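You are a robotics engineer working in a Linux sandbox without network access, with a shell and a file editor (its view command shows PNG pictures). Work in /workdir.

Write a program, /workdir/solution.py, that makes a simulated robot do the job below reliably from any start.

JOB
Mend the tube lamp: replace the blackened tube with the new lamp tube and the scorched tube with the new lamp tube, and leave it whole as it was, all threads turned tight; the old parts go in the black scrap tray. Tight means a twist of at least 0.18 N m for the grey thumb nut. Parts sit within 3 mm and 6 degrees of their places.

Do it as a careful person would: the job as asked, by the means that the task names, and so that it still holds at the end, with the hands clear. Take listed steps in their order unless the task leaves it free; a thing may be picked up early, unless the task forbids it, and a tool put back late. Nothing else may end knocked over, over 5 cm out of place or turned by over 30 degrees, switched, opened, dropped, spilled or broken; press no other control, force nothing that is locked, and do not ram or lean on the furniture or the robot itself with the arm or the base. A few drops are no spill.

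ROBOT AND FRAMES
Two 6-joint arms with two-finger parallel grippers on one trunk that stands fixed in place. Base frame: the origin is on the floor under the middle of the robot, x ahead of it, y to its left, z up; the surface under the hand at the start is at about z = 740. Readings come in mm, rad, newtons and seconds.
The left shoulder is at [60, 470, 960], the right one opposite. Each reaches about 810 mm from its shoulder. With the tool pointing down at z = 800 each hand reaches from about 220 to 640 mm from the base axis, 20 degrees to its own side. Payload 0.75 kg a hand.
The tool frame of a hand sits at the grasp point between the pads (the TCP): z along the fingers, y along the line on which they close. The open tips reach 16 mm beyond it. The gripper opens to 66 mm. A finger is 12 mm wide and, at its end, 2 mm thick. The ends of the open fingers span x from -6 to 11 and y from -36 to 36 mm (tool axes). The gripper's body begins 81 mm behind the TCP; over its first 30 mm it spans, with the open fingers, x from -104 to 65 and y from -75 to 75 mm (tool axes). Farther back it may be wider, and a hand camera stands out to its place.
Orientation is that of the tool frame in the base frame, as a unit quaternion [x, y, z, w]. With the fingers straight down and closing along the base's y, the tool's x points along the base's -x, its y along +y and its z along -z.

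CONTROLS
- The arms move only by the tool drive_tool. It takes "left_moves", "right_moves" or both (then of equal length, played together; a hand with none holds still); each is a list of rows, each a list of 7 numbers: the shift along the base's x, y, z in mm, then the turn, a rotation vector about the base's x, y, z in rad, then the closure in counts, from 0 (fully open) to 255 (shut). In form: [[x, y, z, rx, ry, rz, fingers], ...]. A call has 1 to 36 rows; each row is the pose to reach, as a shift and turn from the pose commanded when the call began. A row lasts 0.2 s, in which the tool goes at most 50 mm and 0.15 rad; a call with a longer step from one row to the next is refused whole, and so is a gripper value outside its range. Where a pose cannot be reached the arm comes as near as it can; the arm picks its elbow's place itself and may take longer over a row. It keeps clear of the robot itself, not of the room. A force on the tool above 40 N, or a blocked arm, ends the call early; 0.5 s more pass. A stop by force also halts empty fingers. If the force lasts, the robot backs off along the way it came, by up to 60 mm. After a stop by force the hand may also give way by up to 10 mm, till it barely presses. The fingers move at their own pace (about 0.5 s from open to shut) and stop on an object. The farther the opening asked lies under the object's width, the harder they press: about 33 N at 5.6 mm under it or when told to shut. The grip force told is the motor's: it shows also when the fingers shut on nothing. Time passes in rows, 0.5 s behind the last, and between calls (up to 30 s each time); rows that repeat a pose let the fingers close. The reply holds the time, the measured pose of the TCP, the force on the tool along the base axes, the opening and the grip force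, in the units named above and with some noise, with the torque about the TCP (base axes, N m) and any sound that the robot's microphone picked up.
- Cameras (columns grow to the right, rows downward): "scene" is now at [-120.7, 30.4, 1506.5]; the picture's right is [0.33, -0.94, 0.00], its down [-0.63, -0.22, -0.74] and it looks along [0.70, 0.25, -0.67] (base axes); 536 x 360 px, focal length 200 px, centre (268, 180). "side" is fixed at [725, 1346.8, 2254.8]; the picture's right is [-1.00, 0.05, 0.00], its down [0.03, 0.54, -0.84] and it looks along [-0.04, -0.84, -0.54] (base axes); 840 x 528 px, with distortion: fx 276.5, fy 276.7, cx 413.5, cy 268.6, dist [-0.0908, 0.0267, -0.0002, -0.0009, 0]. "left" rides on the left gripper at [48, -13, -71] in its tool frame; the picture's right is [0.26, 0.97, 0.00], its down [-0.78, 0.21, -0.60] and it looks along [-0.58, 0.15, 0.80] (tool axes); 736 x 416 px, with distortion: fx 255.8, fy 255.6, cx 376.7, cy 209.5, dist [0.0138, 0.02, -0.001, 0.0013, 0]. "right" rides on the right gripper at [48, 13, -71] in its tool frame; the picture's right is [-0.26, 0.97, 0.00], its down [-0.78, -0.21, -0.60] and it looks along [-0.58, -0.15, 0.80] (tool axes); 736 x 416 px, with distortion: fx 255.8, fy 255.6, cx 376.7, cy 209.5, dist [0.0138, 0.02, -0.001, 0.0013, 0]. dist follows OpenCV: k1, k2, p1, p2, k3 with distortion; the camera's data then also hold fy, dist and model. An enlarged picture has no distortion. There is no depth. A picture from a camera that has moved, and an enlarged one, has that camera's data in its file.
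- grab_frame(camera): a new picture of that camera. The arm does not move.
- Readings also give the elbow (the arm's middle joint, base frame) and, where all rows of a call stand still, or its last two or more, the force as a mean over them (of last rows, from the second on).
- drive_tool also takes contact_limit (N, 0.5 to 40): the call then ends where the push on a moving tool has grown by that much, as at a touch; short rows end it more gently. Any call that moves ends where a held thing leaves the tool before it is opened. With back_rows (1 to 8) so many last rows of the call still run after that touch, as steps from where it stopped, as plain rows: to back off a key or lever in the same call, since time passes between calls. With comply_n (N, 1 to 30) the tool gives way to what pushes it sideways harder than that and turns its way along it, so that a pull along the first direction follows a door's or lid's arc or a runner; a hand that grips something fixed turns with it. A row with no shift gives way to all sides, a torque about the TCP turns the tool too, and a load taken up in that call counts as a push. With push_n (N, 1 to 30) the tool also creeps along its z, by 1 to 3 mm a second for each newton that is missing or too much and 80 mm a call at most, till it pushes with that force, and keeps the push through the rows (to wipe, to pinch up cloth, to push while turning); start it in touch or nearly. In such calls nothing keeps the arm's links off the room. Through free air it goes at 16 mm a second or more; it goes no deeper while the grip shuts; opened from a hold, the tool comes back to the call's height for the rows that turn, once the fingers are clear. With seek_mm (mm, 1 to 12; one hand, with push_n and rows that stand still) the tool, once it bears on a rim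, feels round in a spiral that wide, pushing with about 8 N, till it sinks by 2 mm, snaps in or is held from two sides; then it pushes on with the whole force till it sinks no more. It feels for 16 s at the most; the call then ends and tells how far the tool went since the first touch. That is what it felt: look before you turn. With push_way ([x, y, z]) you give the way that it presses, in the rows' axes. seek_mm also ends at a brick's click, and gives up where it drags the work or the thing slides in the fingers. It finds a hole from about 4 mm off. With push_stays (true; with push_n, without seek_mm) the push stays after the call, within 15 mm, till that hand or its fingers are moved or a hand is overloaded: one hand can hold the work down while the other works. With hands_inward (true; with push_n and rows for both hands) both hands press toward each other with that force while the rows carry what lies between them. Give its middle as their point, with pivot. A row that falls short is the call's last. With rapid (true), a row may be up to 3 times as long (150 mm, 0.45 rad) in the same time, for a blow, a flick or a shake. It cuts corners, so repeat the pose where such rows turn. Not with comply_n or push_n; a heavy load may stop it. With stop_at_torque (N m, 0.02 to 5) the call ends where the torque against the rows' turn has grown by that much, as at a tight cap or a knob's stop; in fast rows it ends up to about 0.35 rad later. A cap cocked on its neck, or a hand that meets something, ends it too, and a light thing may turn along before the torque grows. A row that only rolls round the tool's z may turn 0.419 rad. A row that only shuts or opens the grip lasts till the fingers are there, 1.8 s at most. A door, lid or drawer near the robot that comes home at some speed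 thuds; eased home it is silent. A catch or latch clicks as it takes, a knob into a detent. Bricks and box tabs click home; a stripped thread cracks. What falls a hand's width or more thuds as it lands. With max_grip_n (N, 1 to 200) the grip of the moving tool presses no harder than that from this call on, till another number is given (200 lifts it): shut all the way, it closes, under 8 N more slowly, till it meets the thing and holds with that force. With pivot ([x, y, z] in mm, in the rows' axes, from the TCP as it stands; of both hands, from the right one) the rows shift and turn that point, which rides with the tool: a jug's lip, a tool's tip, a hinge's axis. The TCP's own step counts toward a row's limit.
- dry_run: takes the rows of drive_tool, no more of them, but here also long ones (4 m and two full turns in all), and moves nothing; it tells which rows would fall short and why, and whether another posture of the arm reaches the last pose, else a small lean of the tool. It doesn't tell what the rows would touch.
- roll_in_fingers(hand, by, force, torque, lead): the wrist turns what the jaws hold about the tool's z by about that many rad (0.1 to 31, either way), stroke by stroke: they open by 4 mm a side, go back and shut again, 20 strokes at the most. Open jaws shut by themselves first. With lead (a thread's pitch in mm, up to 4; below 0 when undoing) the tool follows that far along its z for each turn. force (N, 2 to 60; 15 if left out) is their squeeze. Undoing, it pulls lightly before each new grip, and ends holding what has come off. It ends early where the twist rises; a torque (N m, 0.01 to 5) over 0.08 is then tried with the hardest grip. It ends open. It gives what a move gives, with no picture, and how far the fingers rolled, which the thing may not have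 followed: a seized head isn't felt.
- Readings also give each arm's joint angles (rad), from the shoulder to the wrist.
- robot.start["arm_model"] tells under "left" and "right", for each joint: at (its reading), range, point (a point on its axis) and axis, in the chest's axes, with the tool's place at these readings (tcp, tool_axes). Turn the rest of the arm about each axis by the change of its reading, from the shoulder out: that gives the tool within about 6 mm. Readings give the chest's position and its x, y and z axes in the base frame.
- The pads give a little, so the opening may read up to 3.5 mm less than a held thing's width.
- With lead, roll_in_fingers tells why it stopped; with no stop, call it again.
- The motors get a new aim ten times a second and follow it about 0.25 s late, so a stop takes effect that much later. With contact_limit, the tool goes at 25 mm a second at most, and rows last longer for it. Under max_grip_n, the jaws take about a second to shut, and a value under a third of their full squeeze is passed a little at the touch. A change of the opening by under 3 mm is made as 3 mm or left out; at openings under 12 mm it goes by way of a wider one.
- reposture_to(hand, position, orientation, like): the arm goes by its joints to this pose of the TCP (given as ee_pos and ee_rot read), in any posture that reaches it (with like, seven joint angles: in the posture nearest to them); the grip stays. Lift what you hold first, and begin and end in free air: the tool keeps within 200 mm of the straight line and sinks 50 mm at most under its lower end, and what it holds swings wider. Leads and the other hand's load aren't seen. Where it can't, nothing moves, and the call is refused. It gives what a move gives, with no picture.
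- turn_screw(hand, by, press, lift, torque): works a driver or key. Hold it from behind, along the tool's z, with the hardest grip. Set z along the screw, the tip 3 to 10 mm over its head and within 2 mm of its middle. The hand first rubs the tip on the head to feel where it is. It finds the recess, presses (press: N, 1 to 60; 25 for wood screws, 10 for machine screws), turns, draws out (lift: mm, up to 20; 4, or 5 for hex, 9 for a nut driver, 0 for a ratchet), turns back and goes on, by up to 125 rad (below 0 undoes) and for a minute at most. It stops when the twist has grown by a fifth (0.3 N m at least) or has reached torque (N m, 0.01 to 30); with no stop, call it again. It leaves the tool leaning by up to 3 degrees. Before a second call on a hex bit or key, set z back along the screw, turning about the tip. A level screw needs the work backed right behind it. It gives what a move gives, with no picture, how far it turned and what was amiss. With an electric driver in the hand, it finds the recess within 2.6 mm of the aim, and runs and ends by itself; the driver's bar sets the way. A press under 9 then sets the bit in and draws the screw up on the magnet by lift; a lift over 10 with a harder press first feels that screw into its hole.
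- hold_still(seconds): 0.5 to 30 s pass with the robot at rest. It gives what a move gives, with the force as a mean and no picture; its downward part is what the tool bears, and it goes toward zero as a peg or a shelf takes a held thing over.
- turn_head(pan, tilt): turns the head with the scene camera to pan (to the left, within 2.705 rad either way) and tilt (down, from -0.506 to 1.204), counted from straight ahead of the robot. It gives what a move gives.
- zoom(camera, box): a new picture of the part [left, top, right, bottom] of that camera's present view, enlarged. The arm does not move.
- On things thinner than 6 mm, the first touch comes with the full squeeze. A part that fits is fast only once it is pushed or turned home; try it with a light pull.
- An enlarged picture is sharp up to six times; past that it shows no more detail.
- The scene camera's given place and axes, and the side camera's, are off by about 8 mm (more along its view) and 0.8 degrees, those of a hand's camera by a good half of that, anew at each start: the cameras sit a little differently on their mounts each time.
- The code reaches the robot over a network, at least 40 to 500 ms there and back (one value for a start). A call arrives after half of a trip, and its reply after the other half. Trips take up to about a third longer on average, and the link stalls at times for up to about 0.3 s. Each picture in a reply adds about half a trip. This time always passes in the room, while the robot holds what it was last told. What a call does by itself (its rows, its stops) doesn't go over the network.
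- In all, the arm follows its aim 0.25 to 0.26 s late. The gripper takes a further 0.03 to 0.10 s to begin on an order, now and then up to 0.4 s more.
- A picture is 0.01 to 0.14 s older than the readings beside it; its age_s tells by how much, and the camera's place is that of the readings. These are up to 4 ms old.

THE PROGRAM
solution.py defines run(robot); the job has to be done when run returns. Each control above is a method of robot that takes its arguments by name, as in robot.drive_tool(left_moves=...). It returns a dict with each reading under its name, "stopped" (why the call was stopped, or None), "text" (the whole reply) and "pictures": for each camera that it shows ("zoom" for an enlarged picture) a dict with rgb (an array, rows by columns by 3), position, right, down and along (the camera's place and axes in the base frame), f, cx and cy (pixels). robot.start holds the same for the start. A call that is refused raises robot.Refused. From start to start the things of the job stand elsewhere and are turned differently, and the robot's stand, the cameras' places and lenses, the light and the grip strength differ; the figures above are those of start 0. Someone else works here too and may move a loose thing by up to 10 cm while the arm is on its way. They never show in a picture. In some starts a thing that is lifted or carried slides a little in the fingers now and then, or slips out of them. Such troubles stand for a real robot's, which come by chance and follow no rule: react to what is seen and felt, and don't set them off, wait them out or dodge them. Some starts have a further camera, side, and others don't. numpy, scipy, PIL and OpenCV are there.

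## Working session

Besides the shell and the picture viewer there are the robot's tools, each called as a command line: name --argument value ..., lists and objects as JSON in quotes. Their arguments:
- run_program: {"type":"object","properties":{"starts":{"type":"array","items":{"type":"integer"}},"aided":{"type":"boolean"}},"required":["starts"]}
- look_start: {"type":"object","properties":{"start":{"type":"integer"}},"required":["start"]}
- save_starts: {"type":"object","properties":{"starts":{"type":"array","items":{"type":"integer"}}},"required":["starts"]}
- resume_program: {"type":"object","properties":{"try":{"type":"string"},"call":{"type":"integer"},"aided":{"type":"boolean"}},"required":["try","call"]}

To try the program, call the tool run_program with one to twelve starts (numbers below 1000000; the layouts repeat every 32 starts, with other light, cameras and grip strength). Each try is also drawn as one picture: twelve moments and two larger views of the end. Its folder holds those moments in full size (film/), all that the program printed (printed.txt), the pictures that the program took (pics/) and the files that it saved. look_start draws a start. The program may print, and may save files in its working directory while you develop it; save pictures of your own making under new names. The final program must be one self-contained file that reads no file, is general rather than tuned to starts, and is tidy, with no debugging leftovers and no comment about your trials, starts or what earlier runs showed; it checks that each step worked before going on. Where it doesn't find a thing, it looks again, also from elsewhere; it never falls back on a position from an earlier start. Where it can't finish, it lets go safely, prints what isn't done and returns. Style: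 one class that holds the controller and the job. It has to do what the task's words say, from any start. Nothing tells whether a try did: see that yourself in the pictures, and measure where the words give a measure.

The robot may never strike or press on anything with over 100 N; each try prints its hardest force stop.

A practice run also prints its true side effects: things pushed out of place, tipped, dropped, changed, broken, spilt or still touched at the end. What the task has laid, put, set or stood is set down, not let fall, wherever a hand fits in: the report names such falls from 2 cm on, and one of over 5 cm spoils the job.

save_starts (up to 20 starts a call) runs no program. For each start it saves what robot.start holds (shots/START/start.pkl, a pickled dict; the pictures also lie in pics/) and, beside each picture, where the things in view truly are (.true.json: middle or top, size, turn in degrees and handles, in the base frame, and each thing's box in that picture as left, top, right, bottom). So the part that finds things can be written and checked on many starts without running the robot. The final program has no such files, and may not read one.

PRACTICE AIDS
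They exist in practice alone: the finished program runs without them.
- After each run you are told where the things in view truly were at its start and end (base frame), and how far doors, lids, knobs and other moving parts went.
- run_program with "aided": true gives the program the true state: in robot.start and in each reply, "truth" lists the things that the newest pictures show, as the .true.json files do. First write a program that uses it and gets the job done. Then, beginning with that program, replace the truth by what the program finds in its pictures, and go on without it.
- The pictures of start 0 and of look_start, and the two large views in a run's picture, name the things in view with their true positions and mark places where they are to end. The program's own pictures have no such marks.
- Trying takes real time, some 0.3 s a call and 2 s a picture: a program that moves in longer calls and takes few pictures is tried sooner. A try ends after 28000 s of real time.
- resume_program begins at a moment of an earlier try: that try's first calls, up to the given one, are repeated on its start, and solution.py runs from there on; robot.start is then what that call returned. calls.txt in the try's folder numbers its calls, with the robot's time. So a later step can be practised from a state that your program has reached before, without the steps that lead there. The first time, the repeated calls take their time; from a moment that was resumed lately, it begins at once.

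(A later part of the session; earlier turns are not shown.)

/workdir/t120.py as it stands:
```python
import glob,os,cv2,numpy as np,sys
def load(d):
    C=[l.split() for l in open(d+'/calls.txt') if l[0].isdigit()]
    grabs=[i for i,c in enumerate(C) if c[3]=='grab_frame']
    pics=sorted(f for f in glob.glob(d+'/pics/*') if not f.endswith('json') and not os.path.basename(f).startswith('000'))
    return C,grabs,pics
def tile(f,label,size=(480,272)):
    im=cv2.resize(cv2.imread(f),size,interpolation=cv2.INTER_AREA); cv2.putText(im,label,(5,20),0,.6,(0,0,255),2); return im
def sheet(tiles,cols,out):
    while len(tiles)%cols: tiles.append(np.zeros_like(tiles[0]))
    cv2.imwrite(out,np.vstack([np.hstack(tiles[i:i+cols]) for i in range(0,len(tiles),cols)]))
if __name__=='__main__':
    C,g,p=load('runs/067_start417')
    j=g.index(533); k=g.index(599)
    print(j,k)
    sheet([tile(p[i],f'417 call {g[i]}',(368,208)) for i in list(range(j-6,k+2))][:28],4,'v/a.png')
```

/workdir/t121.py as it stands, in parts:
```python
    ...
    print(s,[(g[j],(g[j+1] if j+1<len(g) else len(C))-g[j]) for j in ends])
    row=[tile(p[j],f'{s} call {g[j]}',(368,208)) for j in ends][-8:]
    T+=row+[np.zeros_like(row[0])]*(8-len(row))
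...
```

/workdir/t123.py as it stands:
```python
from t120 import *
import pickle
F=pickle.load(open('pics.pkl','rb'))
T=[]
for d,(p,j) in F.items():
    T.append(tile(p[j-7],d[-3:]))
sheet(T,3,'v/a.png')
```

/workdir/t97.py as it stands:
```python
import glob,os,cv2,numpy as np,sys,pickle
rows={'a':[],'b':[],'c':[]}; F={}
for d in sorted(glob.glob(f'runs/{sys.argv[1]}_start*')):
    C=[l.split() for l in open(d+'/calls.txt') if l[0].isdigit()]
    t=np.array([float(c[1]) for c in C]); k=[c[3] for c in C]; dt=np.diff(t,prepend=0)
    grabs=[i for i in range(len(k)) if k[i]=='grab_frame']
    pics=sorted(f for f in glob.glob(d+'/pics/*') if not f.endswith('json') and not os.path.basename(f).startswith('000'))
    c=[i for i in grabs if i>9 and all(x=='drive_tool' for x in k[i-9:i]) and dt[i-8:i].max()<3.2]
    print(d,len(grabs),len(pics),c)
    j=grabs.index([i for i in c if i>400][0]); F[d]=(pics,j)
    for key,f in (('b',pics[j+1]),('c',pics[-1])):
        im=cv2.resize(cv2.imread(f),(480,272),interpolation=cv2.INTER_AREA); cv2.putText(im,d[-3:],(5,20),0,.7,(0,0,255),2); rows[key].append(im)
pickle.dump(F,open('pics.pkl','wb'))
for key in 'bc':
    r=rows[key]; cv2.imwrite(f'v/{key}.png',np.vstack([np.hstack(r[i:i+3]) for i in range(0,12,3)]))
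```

View /workdir/v/a.png

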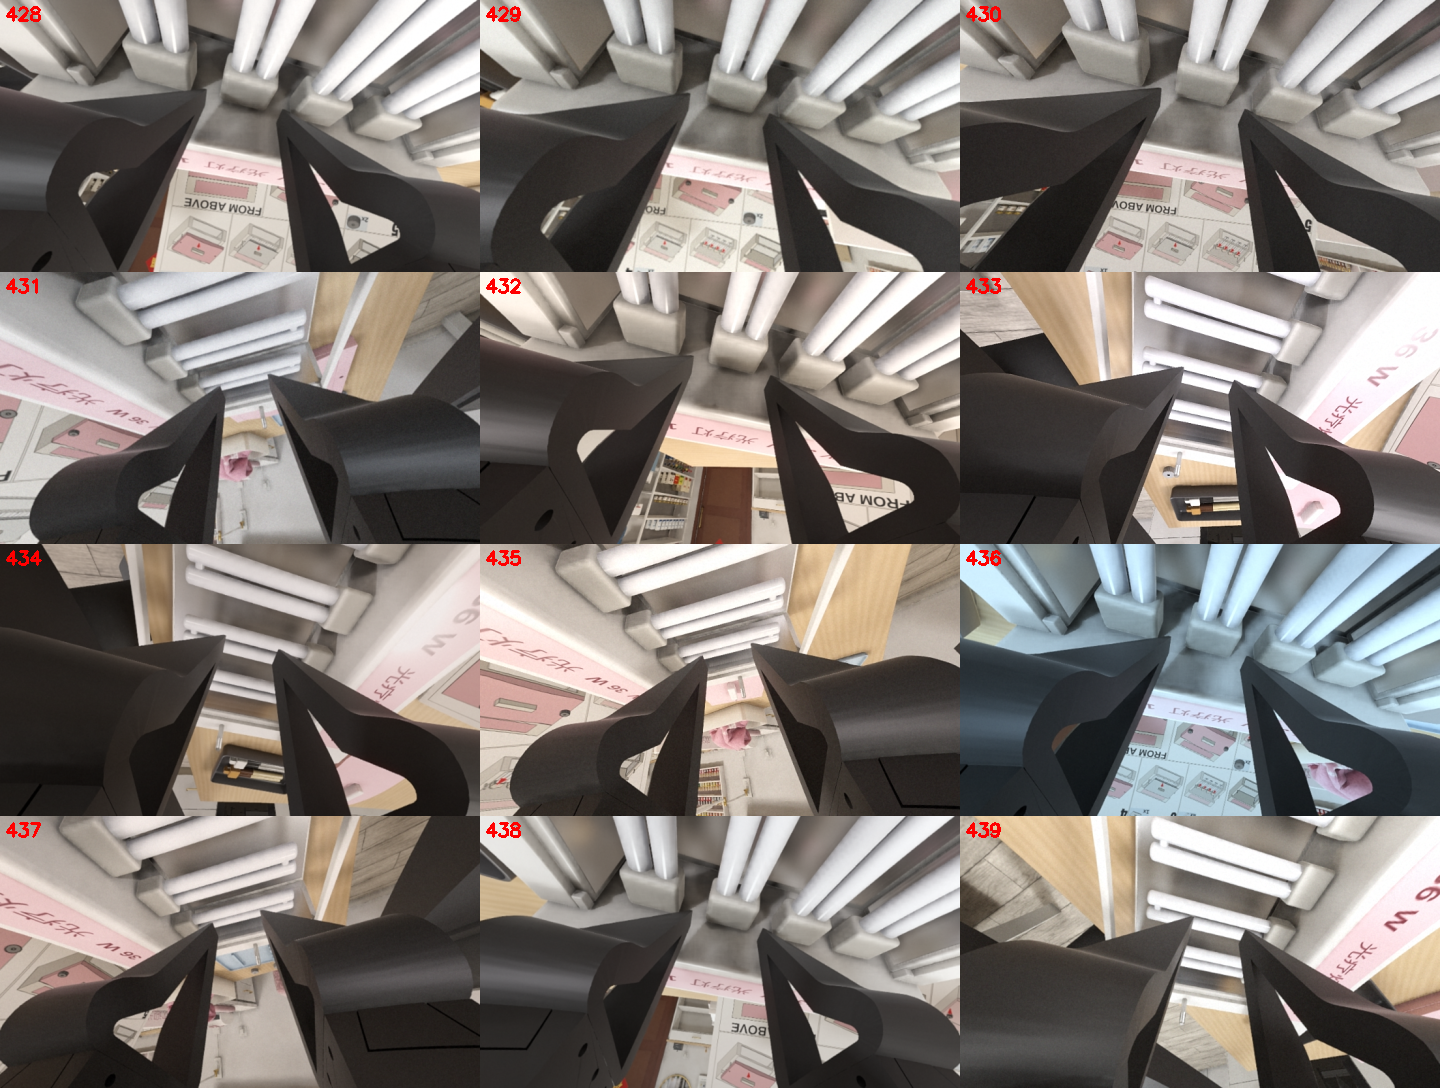

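View /workdir/v/b.png

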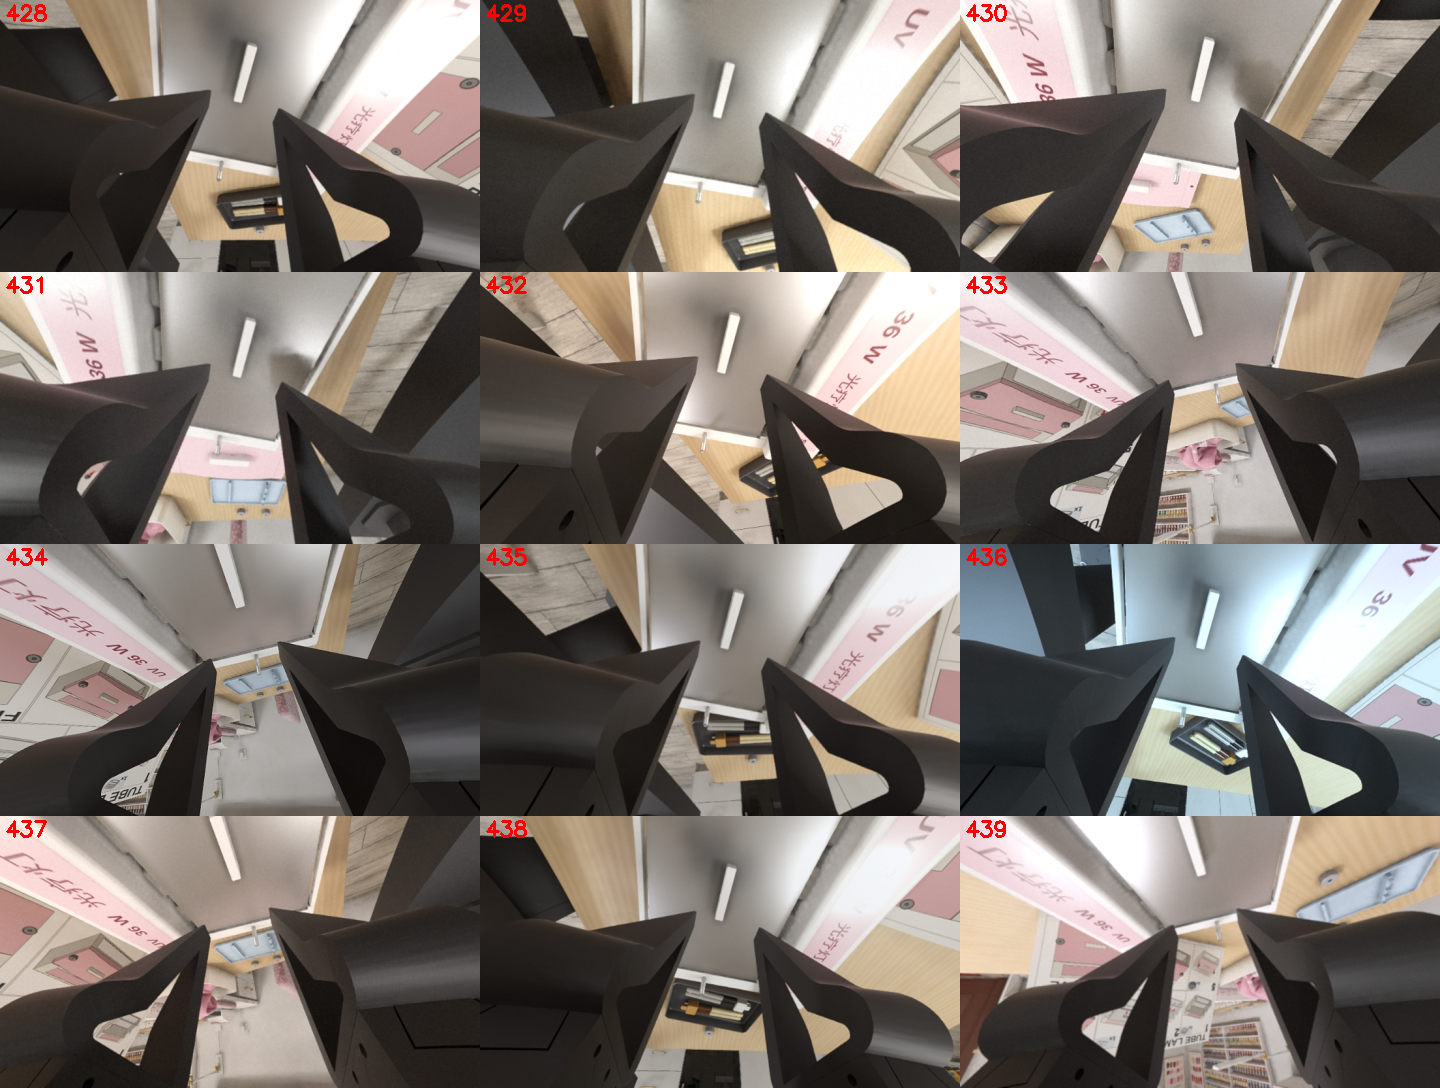

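```bash
cd /workdir && awk 'NF>4' runs/069_start432/calls.txt | head; cat > t124.py <<'E'
from t120 import *
C,g,p=load(sys.argv[1])
print(''.join({'grab_frame':'G','drive_tool':'d','reposture_to':'R'}.get(c[3],'?')+(f'[{i}]' if i%50==0 else '') for i,c in enumerate(C)))
if len(sys.argv)>2:
    a,b=map(int,sys.argv[2:4]); sheet([tile(p[j],f'{sys.argv[1][-3:]} call {g[j]}',(368,208)) for j in range(len(g)) if a<=g[j]<=b],4,'v/a.png')
E
python3 t124.py runs/069_start432; grep -n "was stopped" -B14 -A3 src/d_ctl.py
```

```text
R[0]RRGRGRGRGRGRGRGdGddRGRGRGRGRGRGdGddRGRGRGRGRGRGRGd[50]dRGRGRGRGRGRGRGddddGdGdGdddddddGdddGdGdGdddGdddddG[100]dddddGdddddGddddGddddGdddGdddGdddGddddGdGdddGddddd[150]dddGdGdGddGdddddGddddGddddGddddGdddGdddGdddGdddGdd[200]dGdGddddGdddddddddGdGdGddGdGddddddddGdGdGddGdGdddd[250]ddddGGdGGdddGdGdddddddGdGdGdddddGGdddddddddGdGdGdd[300]dddddGdGdGddddddddGdddGdGdGdddGdddGdGddddddGdGGddG[350]GddGGdGGdGGdGGdGGdGGdGGdddddGddddGdGdddddddGdGdGdd[400]dGGdddddddddGdGdGddddddGdGdGddddddddGdddGdGdGdddGd[450]ddGdGddddddGdGGddGGddGGdGGdGGddGGdGGdGGdGGdGGdGGdG[500]GdddddGddddddGddGdGdGddGdGddddddddddGdddGddGdGdGdd[550]ddGdGdddddGdddddGdddGdGdGdGddGdGdGGdGGdddddddddddd[600]dGdddddddGdGdGdddGddddddGddddddGddddddGddddddGdddd[650]dddGddddddddddGdGdGdddddddddddddGdGdGdGdddGddGdGGd[700]GGdddddddddddGdddddddGdGdGddGddddddGdddddGdddddGdd[750]ddddGddddddGdddddddddRddddddRdddGdGdGdGdGddddddddR[800]ddGdGdGdGdddddddddddddddddd
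161-                if norm(step[3:]) > 1 and step[3:] @ spin < 0:
162-                    step[3:] -= 2 * np.pi * unit(step[3:])
163-                if moves and norm(step[3:] - spin) > 1.06 * swing:
164-                    break
165-                spin = step[3:]
166-                moves.append([*map(float, step), float(np.clip(255 * (1 - opening / OPEN), 0, 255))])
167-            reply = self.call("drive_tool", **{arm.name + "_moves": moves}, **options)
168-            (arm.command, arm.opening), rows = rows[len(moves) - 1], rows[len(moves):]
169-            stopped = self.arms if reply["stopped"] else [arm] * ("out of reach" in reply["text"])
170-            for each in stopped:
171-                each.command = self.joints(each) - self.lag(each, self.joints(each), 0)
172-                each.give, each.synced = np.zeros(6), False
173-            self.check_hold(arm)
174-            if stopped:
175:                raise InterruptedError(f"the {arm.name} arm was stopped")
176-
177-    def check_path(self, arm, path):
178-        """Raise InterruptedError if a joint path would bring the hand up against the other one."""
```

```bash
cd /workdir && python3 t124.py runs/069_start432 750 828 >/dev/null; sed -n '760,828p' runs/069_start432/calls.txt | awk '{printf "%s:%s:%s ", $1,$2,substr($4,1,1)}'
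```

```text
760:1361.6:d 761:1365.8:d 762:1367.0:d 763:1367.0:g 764:1368.4:d 765:1370.8:d 766:1374.9:d 767:1377.0:d 768:1378.1:d 769:1379.5:d 770:1380.5:d 771:1382.2:d 772:1383.6:d 773:1384.4:r 774:1392.2:d 775:1395.3:d 776:1396.7:d 777:1397.7:d 778:1398.8:d 779:1400.0:d 780:1400.8:r 781:1402.0:d 782:1406.7:d 783:1407.9:d 784:1408.0:g 785:1409.3:d 786:1409.4:g 787:1411.3:d 788:1411.4:g 789:1413.7:d 790:1413.8:g 791:1416.9:d 792:1417.0:g 793:1418.3:d 794:1419.5:d 795:1422.1:d 796:1425.3:d 797:1426.7:d 798:1427.6:d 799:1429.4:d 800:1430.6:d 801:1431.3:r 802:1433.5:d 803:1434.7:d 804:1434.7:g 805:1436.1:d 806:1436.1:g 807:1438.1:d 808:1438.1:g 809:1440.5:d 810:1440.6:g 811:1441.9:d 812:1443.1:d 813:1444.5:d 814:1445.6:d 815:1446.8:d 816:1448.0:d 817:1449.1:d 818:1450.3:d 819:1451.5:d 820:1452.6:d 821:1453.8:d 822:1455.0:d 823:1456.1:d 824:1457.3:d 825:1458.7:d 826:1459.8:d 827:1461.6:d 828:1467.4:d 
```

View /workdir/v/a.png

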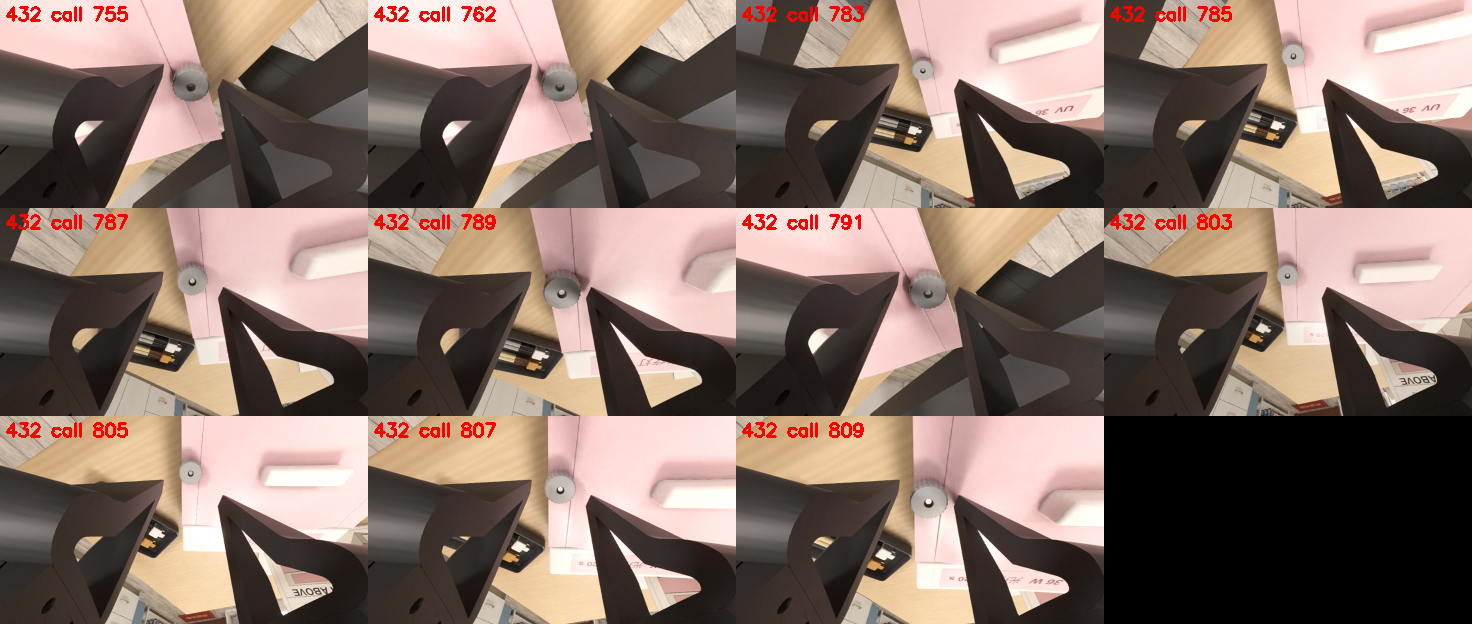

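run_program --starts '[440,441,442,443,444,445,446,447,450,454,458,459]'

```text
start 440: the program ran to its end; ended at 1609 s after 852 calls; force stops 0; side effects: none; picture: runs/070_start440/film.png
truly, at the start (base frame, mm): tube lamp middle [423.0, 81.0, 799.0], turned -81.0 degrees; lamp hood middle [391.0, 76.0, 851.0], turned -81.0 degrees; lamp tube middle [365.0, 480.0, 762.0], turned -89.0 degrees; lamp tube middle [365.0, 422.0, 762.0], turned -89.0 degrees; grey thumb nut middle [371.0, 196.0, 855.0], turned -81.0 degrees; grey thumb nut middle [410.0, -44.0, 855.0], turned -81.0 degrees; black scrap tray top [511.0, -334.0, 744.0], turned -117.0 degrees; black scrap tray middle [511.0, -334.0, 755.0], turned -117.0 degrees; blue tube tray middle [369.0, 451.0, 752.0], turned -89.0 degrees; tube lamp leaflet middle [719.0, 154.0, 873.0], turned -84.0 degrees
truly, at the end (base frame, mm): tube lamp middle [416.0, 81.0, 799.0], turned -80.0 degrees; lamp hood middle [384.0, 76.0, 851.0], turned -80.0 degrees; lamp tube middle [392.0, 153.0, 806.0], turned -80.0 degrees; lamp tube middle [409.0, 55.0, 806.0], turned -80.0 degrees; grey thumb nut middle [363.0, 196.0, 855.0], turned 52.0 degrees; grey thumb nut middle [404.0, -44.0, 855.0], turned 52.0 degrees; blackened tube middle [529.0, -311.0, 753.0], turned 63.0 degrees; scorched tube middle [505.0, -357.0, 753.0], turned 63.0 degrees; black scrap tray top [511.0, -334.0, 744.0], turned -117.0 degrees; blue tube tray middle [369.0, 451.0, 752.0], turned -89.0 degrees; black scrap tray middle [511.0, -334.0, 755.0], turned -117.0 degrees
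truly, parts that move: pink mailer left inner wall turns from 90 (shut) to 0 (open) degrees: 0 at the start, 0 to 0 on the way, 0 at the end
Trying again: the reflector doesn't sit in its place
The lamp is mended.

start 441: the program ran to its end; ended at 1547 s after 838 calls; force stops 0; side effects: none; picture: runs/070_start441/film.png
truly, at the start (base frame, mm): tube lamp middle [421.0, 172.0, 799.0], turned -76.0 degrees; lamp hood middle [389.0, 165.0, 851.0], turned -76.0 degrees; lamp tube middle [454.0, 633.0, 762.0], turned -101.0 degrees; lamp tube middle [443.0, 576.0, 762.0], turned -101.0 degrees; grey thumb nut middle [361.0, 283.0, 855.0], turned -76.0 degrees; grey thumb nut middle [418.0, 46.0, 855.0], turned -76.0 degrees; black scrap tray top [417.0, -136.0, 744.0], turned -104.0 degrees; black scrap tray middle [417.0, -136.0, 755.0], turned -104.0 degrees; blue tube tray middle [452.0, 604.0, 752.0], turned -101.0 degrees; tube lamp leaflet middle [730.0, 159.0, 873.0], turned -103.0 degrees
truly, at the end (base frame, mm): tube lamp middle [423.0, 169.0, 799.0], turned -82.0 degrees; lamp hood middle [390.0, 165.0, 851.0], turned -82.0 degrees; lamp tube middle [401.0, 242.0, 806.0], turned -82.0 degrees; lamp tube middle [415.0, 143.0, 806.0], turned -82.0 degrees; grey thumb nut middle [373.0, 285.0, 855.0], turned 70.0 degrees; grey thumb nut middle [407.0, 44.0, 855.0], turned 72.0 degrees; blackened tube middle [421.0, -111.0, 753.0], turned 76.0 degrees; scorched tube middle [409.0, -160.0, 753.0], turned 75.0 degrees; black scrap tray top [417.0, -136.0, 744.0], turned -104.0 degrees; blue tube tray middle [452.0, 604.0, 752.0], turned -101.0 degrees
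truly, parts that move: pink mailer left inner wall turns from 90 (shut) to 0 (open) degrees: 0 at the start, 0 to 0 on the way, 0 at the end
Trying again: the reflector slipped out of the fingers
The lamp is mended.

start 442: the program ran to its end; ended at 1698 s after 832 calls; force stops 0; side effects: none; picture: runs/070_start442/film.png
truly, at the start (base frame, mm): tube lamp middle [468.0, 71.0, 799.0], turned -68.0 degrees; lamp hood middle [438.0, 59.0, 851.0], turned -68.0 degrees; lamp tube middle [501.0, 535.0, 762.0], turned -114.0 degrees; lamp tube middle [477.0, 482.0, 762.0], turned -114.0 degrees; grey thumb nut middle [392.0, 172.0, 855.0], turned -68.0 degrees; grey thumb nut middle [483.0, -55.0, 855.0], turned -68.0 degrees; black scrap tray top [414.0, -325.0, 744.0], turned -102.0 degrees; black scrap tray middle [414.0, -325.0, 755.0], turned -102.0 degrees
truly, at the end (base frame, mm): tube lamp middle [468.0, 63.0, 799.0], turned -74.0 degrees; lamp hood middle [436.0, 55.0, 851.0], turned -74.0 degrees; lamp tube middle [437.0, 132.0, 806.0], turned -74.0 degrees; lamp tube middle [464.0, 36.0, 806.0], turned -74.0 degrees; grey thumb nut middle [404.0, 172.0, 855.0], turned 86.0 degrees; grey thumb nut middle [469.0, -63.0, 855.0], turned 89.0 degrees; blackened tube middle [419.0, -302.0, 753.0], turned -101.0 degrees; scorched tube middle [410.0, -349.0, 753.0], turned -102.0 degrees; black scrap tray top [414.0, -325.0, 744.0], turned -102.0 degrees; blue tube tray middle [492.0, 507.0, 752.0], turned -114.0 degrees; black scrap tray middle [414.0, -325.0, 755.0], turned -102.0 degrees
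truly, parts that move: pink mailer left inner wall turns from 90 (shut) to 0 (open) degrees: 0 at the start, 0 to 0 on the way, 0 at the end
The lamp is mended.

start 443: the program ran to its end; ended at 1747 s after 912 calls; force stops 0; side effects: none; picture: runs/070_start443/film.png
truly, at the start (base frame, mm): tube lamp middle [462.0, 141.0, 799.0], turned -48.0 degrees; lamp hood middle [438.0, 119.0, 851.0], turned -48.0 degrees; lamp tube middle [491.0, 520.0, 762.0], turned -89.0 degrees; lamp tube middle [492.0, 462.0, 762.0], turned -89.0 degrees; grey thumb nut middle [355.0, 209.0, 855.0], turned -48.0 degrees; grey thumb nut middle [520.0, 29.0, 855.0], turned -48.0 degrees; black scrap tray top [533.0, -261.0, 744.0], turned -58.0 degrees; black scrap tray middle [533.0, -261.0, 755.0], turned -58.0 degrees
truly, at the end (base frame, mm): tube lamp middle [464.0, 135.0, 799.0], turned -56.0 degrees; lamp hood middle [438.0, 117.0, 851.0], turned -56.0 degrees; grey thumb nut middle [505.0, 16.0, 855.0], turned 107.0 degrees; blackened tube middle [524.0, -240.0, 753.0], turned 123.0 degrees; scorched tube middle [549.0, -280.0, 753.0], turned 122.0 degrees; black scrap tray top [533.0, -261.0, 744.0], turned -58.0 degrees; blue tube tray middle [495.0, 491.0, 752.0], turned -89.0 degrees
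truly, parts that move: pink mailer left inner wall turns from 90 (shut) to 0 (open) degrees: 0 at the start, 0 to 0 on the way, 0 at the end
The lamp is mended.

start 444: the program ran to its end; ended at 1457 s after 796 calls; force stops 0; side effects: none; picture: runs/070_start444/film.png
truly, at the start (base frame, mm): tube lamp middle [457.0, 104.0, 799.0], turned -36.0 degrees; lamp hood middle [438.0, 78.0, 851.0], turned -36.0 degrees; lamp tube middle [458.0, 473.0, 762.0], turned -93.0 degrees; lamp tube middle [454.0, 415.0, 762.0], turned -93.0 degrees; grey thumb nut middle [339.0, 149.0, 855.0], turned -36.0 degrees; grey thumb nut middle [537.0, 6.0, 855.0], turned -36.0 degrees; black scrap tray top [500.0, -356.0, 744.0], turned -89.0 degrees; black scrap tray middle [500.0, -356.0, 755.0], turned -89.0 degrees; blue tube tray middle [460.0, 444.0, 752.0], turned -93.0 degrees
truly, at the end (base frame, mm): tube lamp middle [462.0, 100.0, 799.0], turned -43.0 degrees; lamp hood middle [439.0, 77.0, 851.0], turned -43.0 degrees; lamp tube middle [399.0, 143.0, 806.0], turned -43.0 degrees; lamp tube middle [472.0, 75.0, 806.0], turned -43.0 degrees; grey thumb nut middle [350.0, 159.0, 855.0], turned 107.0 degrees; grey thumb nut middle [529.0, -7.0, 855.0], turned 110.0 degrees; blackened tube middle [501.0, -333.0, 753.0], turned 91.0 degrees; scorched tube middle [502.0, -381.0, 753.0], turned 92.0 degrees; black scrap tray top [500.0, -356.0, 744.0], turned -89.0 degrees; blue tube tray middle [460.0, 444.0, 752.0], turned -93.0 degrees; black scrap tray middle [500.0, -356.0, 755.0], turned -89.0 degrees
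truly, parts that move: pink mailer left inner wall turns from 90 (shut) to 0 (open) degrees: 0 at the start, 0 to 0 on the way, 0 at the end
The lamp is mended.

start 445: the program ran to its end; ended at 1661 s after 883 calls; force stops 0; side effects: none; picture: runs/070_start445/film.png
truly, at the start (base frame, mm): tube lamp middle [474.0, 156.0, 799.0], turned -56.0 degrees; lamp hood middle [447.0, 137.0, 851.0], turned -56.0 degrees; lamp tube middle [511.0, 474.0, 762.0], turned -102.0 degrees; lamp tube middle [499.0, 418.0, 762.0], turned -102.0 degrees; grey thumb nut middle [379.0, 239.0, 855.0], turned -56.0 degrees; grey thumb nut middle [514.0, 36.0, 855.0], turned -56.0 degrees; black scrap tray top [539.0, -336.0, 744.0], turned -123.0 degrees; blue tube tray middle [509.0, 445.0, 752.0], turned -102.0 degrees
truly, at the end (base frame, mm): tube lamp middle [474.0, 149.0, 799.0], turned -61.0 degrees; lamp hood middle [445.0, 134.0, 851.0], turned -61.0 degrees; lamp tube middle [427.0, 209.0, 806.0], turned -61.0 degrees; lamp tube middle [476.0, 122.0, 806.0], turned -61.0 degrees; grey thumb nut middle [385.0, 239.0, 855.0], turned 61.0 degrees; grey thumb nut middle [505.0, 27.0, 855.0], turned 94.0 degrees; blackened tube middle [554.0, -314.0, 753.0], turned 57.0 degrees; scorched tube middle [526.0, -356.0, 753.0], turned 57.0 degrees; black scrap tray top [539.0, -336.0, 744.0], turned -123.0 degrees; blue tube tray middle [509.0, 445.0, 752.0], turned -102.0 degrees
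truly, parts that move: pink mailer left inner wall turns from 90 (shut) to 0 (open) degrees: 0 at the start, 0 to 0 on the way, 0 at the end
Trying again: the nut has gone from its place
The lamp is mended.

start 446: the program ran to its end; ended at 1557 s after 823 calls; force stops 0; side effects: none; picture: runs/070_start446/film.png
truly, at the start (base frame, mm): tube lamp middle [478.0, 72.0, 799.0], turned -42.0 degrees; lamp hood middle [456.0, 47.0, 851.0], turned -42.0 degrees; lamp tube middle [483.0, 632.0, 762.0], turned -105.0 degrees; lamp tube middle [468.0, 575.0, 762.0], turned -105.0 degrees; grey thumb nut middle [366.0, 129.0, 855.0], turned -42.0 degrees; grey thumb nut middle [547.0, -34.0, 855.0], turned -42.0 degrees; black scrap tray top [484.0, -232.0, 744.0], turned -66.0 degrees; black scrap tray middle [484.0, -232.0, 755.0], turned -66.0 degrees
truly, at the end (base frame, mm): tube lamp middle [480.0, 69.0, 799.0], turned -48.0 degrees; lamp hood middle [456.0, 46.0, 851.0], turned -48.0 degrees; lamp tube middle [422.0, 117.0, 806.0], turned -48.0 degrees; lamp tube middle [488.0, 43.0, 806.0], turned -48.0 degrees; grey thumb nut middle [374.0, 138.0, 855.0], turned 112.0 degrees; grey thumb nut middle [537.0, -44.0, 855.0], turned 100.0 degrees; blackened tube middle [470.0, -204.0, 753.0], turned 114.0 degrees; scorched tube middle [489.0, -247.0, 753.0], turned 114.0 degrees; black scrap tray top [484.0, -232.0, 744.0], turned -66.0 degrees; blue tube tray middle [479.0, 603.0, 752.0], turned -105.0 degrees
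truly, parts that move: pink mailer left inner wall turns from 90 (shut) to 0 (open) degrees: 0 at the start, 0 to 0 on the way, 0 at the end
The lamp is mended.

start 447: the program ran to its end; ended at 1731 s after 868 calls; force stops 0; side effects: none; picture: runs/070_start447/film.png
truly, at the start (base frame, mm): tube lamp middle [431.0, 17.0, 799.0], turned -98.0 degrees; lamp hood middle [398.0, 22.0, 851.0], turned -98.0 degrees; lamp tube middle [459.0, 372.0, 762.0], turned -102.0 degrees; lamp tube middle [447.0, 315.0, 762.0], turned -102.0 degrees; grey thumb nut middle [415.0, 143.0, 855.0], turned -98.0 degrees; grey thumb nut middle [381.0, -99.0, 855.0], turned -98.0 degrees; black scrap tray top [372.0, -457.0, 744.0], turned -92.0 degrees; black scrap tray middle [372.0, -457.0, 755.0], turned -92.0 degrees; blue tube tray middle [456.0, 343.0, 752.0], turned -102.0 degrees
truly, at the end (base frame, mm): tube lamp middle [421.0, 9.0, 799.0], turned -102.0 degrees; lamp hood middle [388.0, 16.0, 851.0], turned -102.0 degrees; lamp tube middle [425.0, 84.0, 806.0], turned -102.0 degrees; lamp tube middle [404.0, -14.0, 806.0], turned -102.0 degrees; grey thumb nut middle [413.0, 135.0, 855.0], turned 48.0 degrees; grey thumb nut middle [363.0, -104.0, 855.0], turned 58.0 degrees; blackened tube middle [374.0, -435.0, 753.0], turned -96.0 degrees; scorched tube middle [369.0, -484.0, 753.0], turned -86.0 degrees; black scrap tray top [372.0, -457.0, 744.0], turned -92.0 degrees; black scrap tray middle [372.0, -457.0, 755.0], turned -92.0 degrees; blue tube tray middle [457.0, 343.0, 752.0], turned -102.0 degrees
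truly, parts that move: pink mailer left inner wall turns from 90 (shut) to 0 (open) degrees: 0 at the start, 0 to 0 on the way, 0 at the end
The lamp is mended.

start 450: the program ran to its end; ended at 1619 s after 833 calls; force stops 0; side effects: none; picture: runs/070_start450/film.png
truly, at the start (base frame, mm): tube lamp middle [378.0, 172.0, 799.0], turned -93.0 degrees; lamp hood middle [345.0, 174.0, 851.0], turned -93.0 degrees; lamp tube middle [398.0, 477.0, 762.0], turned -90.0 degrees; lamp tube middle [398.0, 419.0, 762.0], turned -90.0 degrees; grey thumb nut middle [351.0, 296.0, 855.0], turned -93.0 degrees; grey thumb nut middle [338.0, 52.0, 855.0], turned -93.0 degrees; black scrap tray top [423.0, -295.0, 744.0], turned -120.0 degrees; blue tube tray middle [401.0, 448.0, 752.0], turned -90.0 degrees; black scrap tray middle [423.0, -295.0, 755.0], turned -120.0 degrees; tube lamp leaflet middle [680.0, 130.0, 873.0], turned -86.0 degrees
truly, at the end (base frame, mm): tube lamp middle [372.0, 171.0, 799.0], turned -92.0 degrees; lamp hood middle [338.0, 173.0, 851.0], turned -92.0 degrees; lamp tube middle [363.0, 246.0, 806.0], turned -92.0 degrees; lamp tube middle [360.0, 146.0, 806.0], turned -92.0 degrees; grey thumb nut middle [342.0, 294.0, 855.0], turned 137.0 degrees; grey thumb nut middle [335.0, 50.0, 855.0], turned 57.0 degrees; blackened tube middle [436.0, -274.0, 753.0], turned -120.0 degrees; scorched tube middle [409.0, -316.0, 753.0], turned -120.0 degrees; black scrap tray top [423.0, -295.0, 744.0], turned -120.0 degrees; blue tube tray middle [401.0, 448.0, 752.0], turned -90.0 degrees; black scrap tray middle [423.0, -295.0, 755.0], turned -120.0 degrees
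truly, parts that move: pink mailer left inner wall turns from 90 (shut) to 0 (open) degrees: 0 at the start, 0 to 0 on the way, 0 at the end
Trying again: the nut has gone from its place
The lamp is mended.

start 454: the program ran to its end; ended at 1606 s after 825 calls; force stops 0; side effects: none; picture: runs/070_start454/film.png
truly, at the start (base frame, mm): tube lamp middle [410.0, 55.0, 799.0], turned -92.0 degrees; lamp hood middle [377.0, 56.0, 851.0], turned -92.0 degrees; lamp tube middle [425.0, 581.0, 762.0], turned -95.0 degrees; lamp tube middle [419.0, 523.0, 762.0], turned -95.0 degrees; grey thumb nut middle [381.0, 178.0, 855.0], turned -92.0 degrees; grey thumb nut middle [374.0, -66.0, 855.0], turned -92.0 degrees; black scrap tray top [454.0, -285.0, 744.0], turned -119.0 degrees; black scrap tray middle [454.0, -285.0, 755.0], turned -119.0 degrees
truly, at the end (base frame, mm): tube lamp middle [405.0, 45.0, 799.0], turned -98.0 degrees; lamp hood middle [371.0, 50.0, 851.0], turned -98.0 degrees; lamp tube middle [404.0, 121.0, 806.0], turned -98.0 degrees; lamp tube middle [390.0, 22.0, 806.0], turned -98.0 degrees; grey thumb nut middle [390.0, 170.0, 855.0], turned 59.0 degrees; grey thumb nut middle [354.0, -71.0, 855.0], turned 25.0 degrees; blackened tube middle [469.0, -264.0, 753.0], turned 61.0 degrees; scorched tube middle [446.0, -306.0, 753.0], turned -120.0 degrees; black scrap tray top [454.0, -285.0, 744.0], turned -119.0 degrees; blue tube tray middle [425.0, 552.0, 752.0], turned -95.0 degrees; black scrap tray middle [454.0, -285.0, 755.0], turned -119.0 degrees
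truly, parts that move: pink mailer left inner wall turns from 90 (shut) to 0 (open) degrees: 0 at the start, 0 to 0 on the way, 0 at the end
The lamp is mended.

start 458: the program ran to its end; ended at 1570 s after 861 calls; force stops 0; side effects: none; picture: runs/070_start458/film.png
truly, at the start (base frame, mm): tube lamp middle [442.0, 81.0, 799.0], turned -94.0 degrees; lamp hood middle [409.0, 84.0, 851.0], turned -94.0 degrees; lamp tube middle [384.0, 483.0, 762.0], turned -95.0 degrees; lamp tube middle [378.0, 425.0, 762.0], turned -95.0 degrees; grey thumb nut middle [419.0, 206.0, 855.0], turned -94.0 degrees; grey thumb nut middle [400.0, -38.0, 855.0], turned -94.0 degrees; black scrap tray top [446.0, -346.0, 744.0], turned -121.0 degrees; black scrap tray middle [446.0, -346.0, 755.0], turned -121.0 degrees; blue tube tray middle [385.0, 454.0, 752.0], turned -95.0 degrees
truly, at the end (base frame, mm): tube lamp middle [452.0, 92.0, 799.0], turned -94.0 degrees; lamp hood middle [419.0, 94.0, 851.0], turned -94.0 degrees; lamp tube middle [445.0, 168.0, 806.0], turned -94.0 degrees; lamp tube middle [439.0, 68.0, 806.0], turned -94.0 degrees; grey thumb nut middle [427.0, 216.0, 855.0], turned -4.0 degrees; grey thumb nut middle [411.0, -27.0, 855.0], turned 65.0 degrees; blackened tube middle [458.0, -325.0, 753.0], turned -120.0 degrees; scorched tube middle [432.0, -366.0, 753.0], turned -121.0 degrees; black scrap tray top [446.0, -346.0, 744.0], turned -121.0 degrees; blue tube tray middle [384.0, 454.0, 752.0], turned -95.0 degrees; black scrap tray middle [446.0, -346.0, 755.0], turned -121.0 degrees
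truly, parts that move: pink mailer left inner wall turns from 90 (shut) to 0 (open) degrees: 0 at the start, 0 to 0 on the way, 0 at the end
Trying again: the hood has gone from its place
The lamp is mended.

start 459: the program ran to its end; ended at 1793 s after 849 calls; force stops 0; side effects: none; picture: runs/070_start459/film.png
truly, at the start (base frame, mm): tube lamp middle [465.0, 119.0, 799.0], turned -142.0 degrees; lamp hood middle [444.0, 145.0, 851.0], turned -142.0 degrees; lamp tube middle [525.0, 524.0, 762.0], turned -104.0 degrees; lamp tube middle [510.0, 468.0, 762.0], turned -104.0 degrees; grey thumb nut middle [541.0, 220.0, 855.0], turned -142.0 degrees; grey thumb nut middle [348.0, 70.0, 855.0], turned -142.0 degrees; black scrap tray top [532.0, -279.0, 744.0], turned -103.0 degrees; black scrap tray middle [532.0, -279.0, 755.0], turned -103.0 degrees
truly, at the end (base frame, mm): tube lamp middle [451.0, 127.0, 799.0], turned -138.0 degrees; lamp hood middle [428.0, 152.0, 851.0], turned -138.0 degrees; lamp tube middle [499.0, 186.0, 806.0], turned -138.0 degrees; lamp tube middle [425.0, 119.0, 806.0], turned -138.0 degrees; grey thumb nut middle [519.0, 234.0, 855.0], turned 18.0 degrees; grey thumb nut middle [338.0, 70.0, 855.0], turned 18.0 degrees; blackened tube middle [540.0, -257.0, 753.0], turned 77.0 degrees; scorched tube middle [528.0, -303.0, 753.0], turned 77.0 degrees; black scrap tray top [532.0, -279.0, 744.0], turned -103.0 degrees; blue tube tray middle [521.0, 495.0, 752.0], turned -104.0 degrees
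truly, parts that move: pink mailer left inner wall turns from 90 (shut) to 0 (open) degrees: 0 at the start, 0 to 0 on the way, 0 at the end
Trying again: the reflector slipped out of the fingers
The lamp is mended.
```

```bash
cd /workdir && cmp solution.py final_v3.py && echo same; python3 t97.py 070; python3 t123.py
```

```text
same
runs/070_start440 244 244 [552, 609]
runs/070_start441 227 227 [102, 578, 836]
runs/070_start442 230 230 [549, 561]
runs/070_start443 241 241 [543, 682, 910]
runs/070_start444 217 217 [533]
runs/070_start445 240 240 [570, 881]
runs/070_start446 234 234 [553]
runs/070_start447 224 224 [535, 682, 866]
runs/070_start450 231 231 [543]
runs/070_start454 225 225 [549, 823]
runs/070_start458 226 226 [536, 548, 859]
runs/070_start459 225 225 [541, 791]
```

View /workdir/v/a.png

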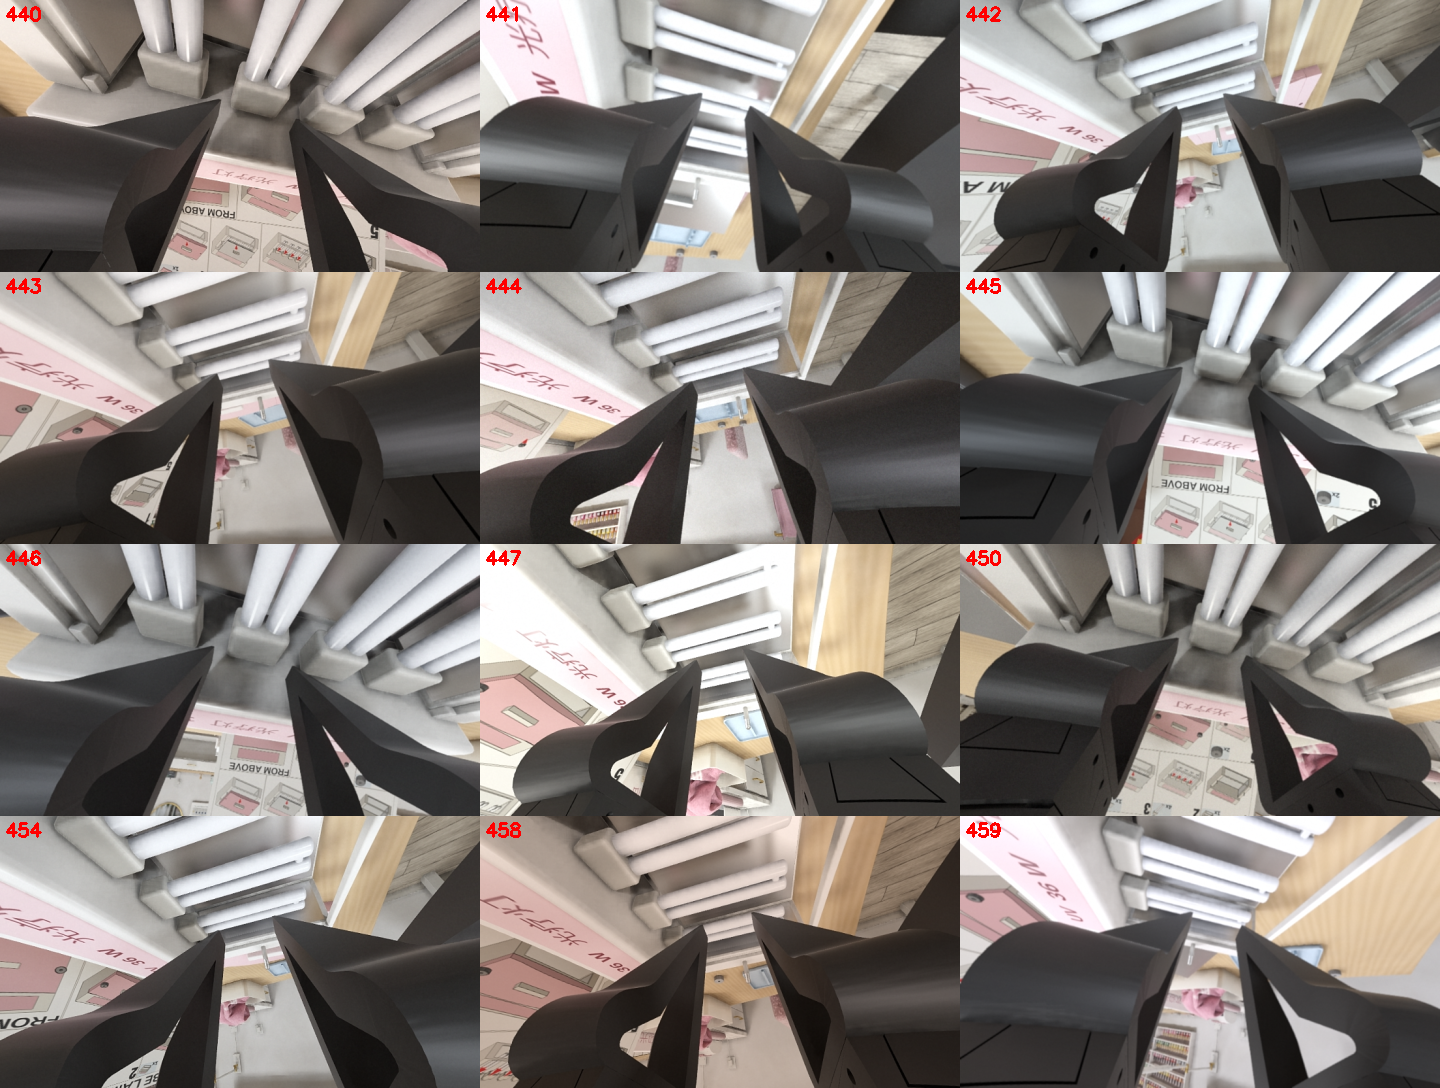

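View /workdir/v/b.png

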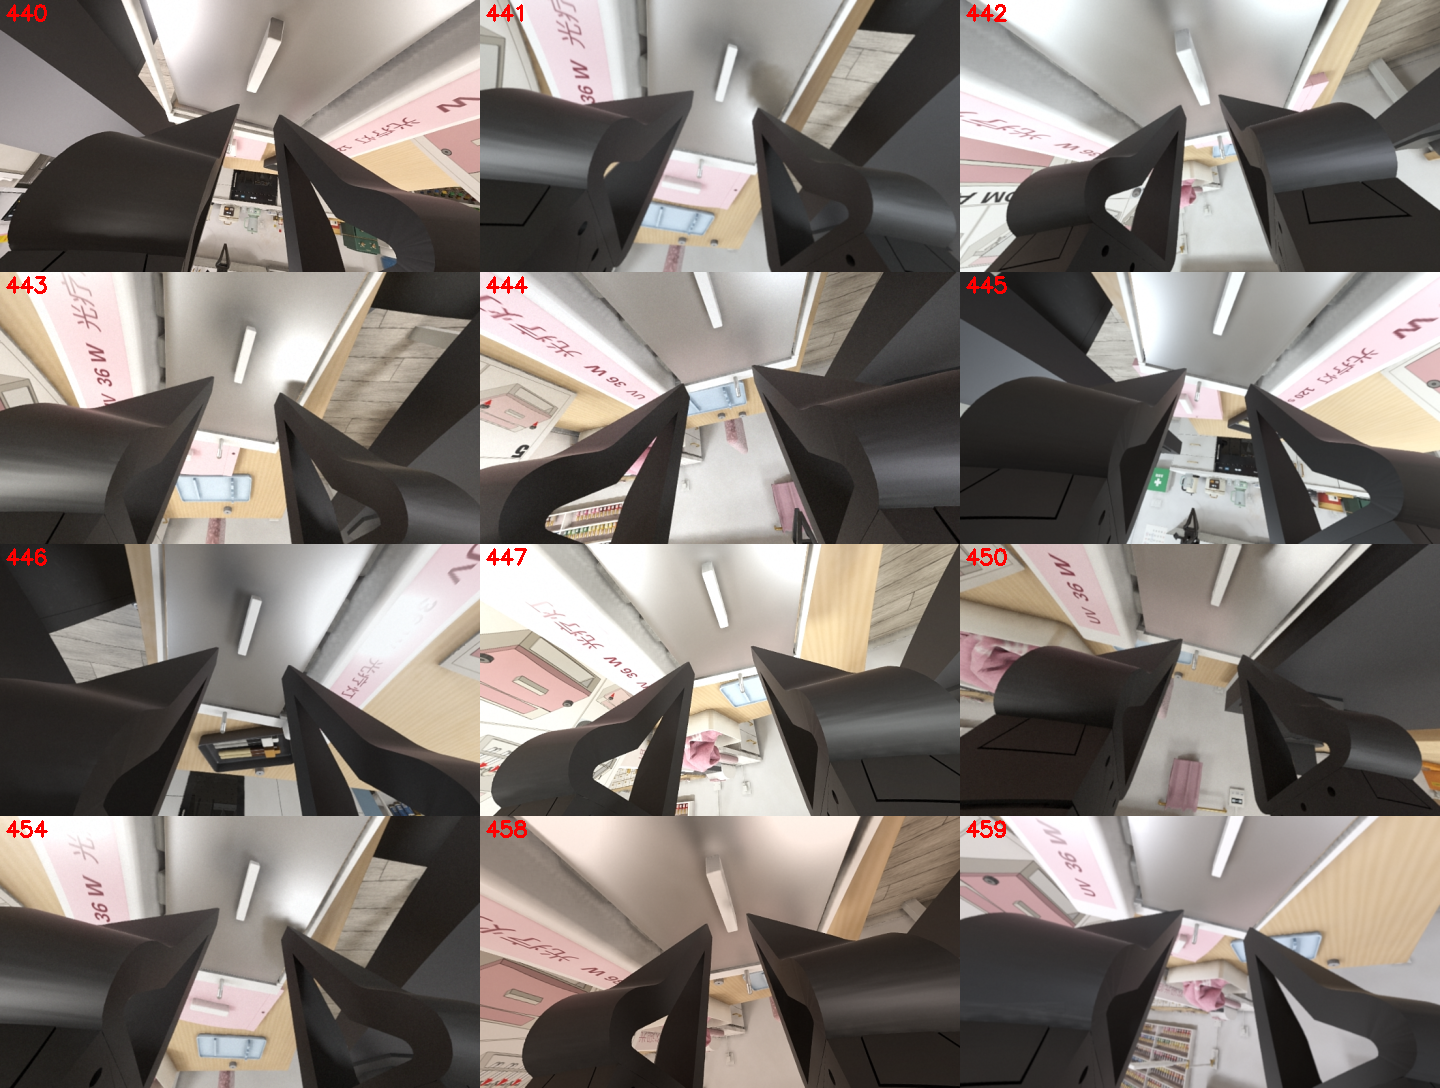

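```bash
cd /workdir && cat > t125.py <<'E'
from t120 import *
T=[]
for s,c in ((440,609),(442,561),(458,548)):
    C,g,p=load(f'runs/070_start{s}'); j=g.index(c)+1
    while g[j]-g[j-1]==2: j+=1
    T.append(tile(p[j],f'{s} call {g[j]}'))
C,g,p=load('runs/070_start443')
ends=[j for j in range(len(g)) if g[j]>len(C)*0.68 and (g[j+1] if j+1<len(g) else len(C))-g[j]>9]
print([(g[j],g[j+1]-g[j]) for j in ends])
T+=[tile(p[j],f'443 call {g[j]}') for j in ends][-6:]
sheet(T,3,'v/a.png')
E
python3 t125.py
```

```text
[(633, 11), (648, 34), (709, 13), (728, 17), (819, 10), (833, 23), (860, 14), (882, 10), (900, 10)]
```

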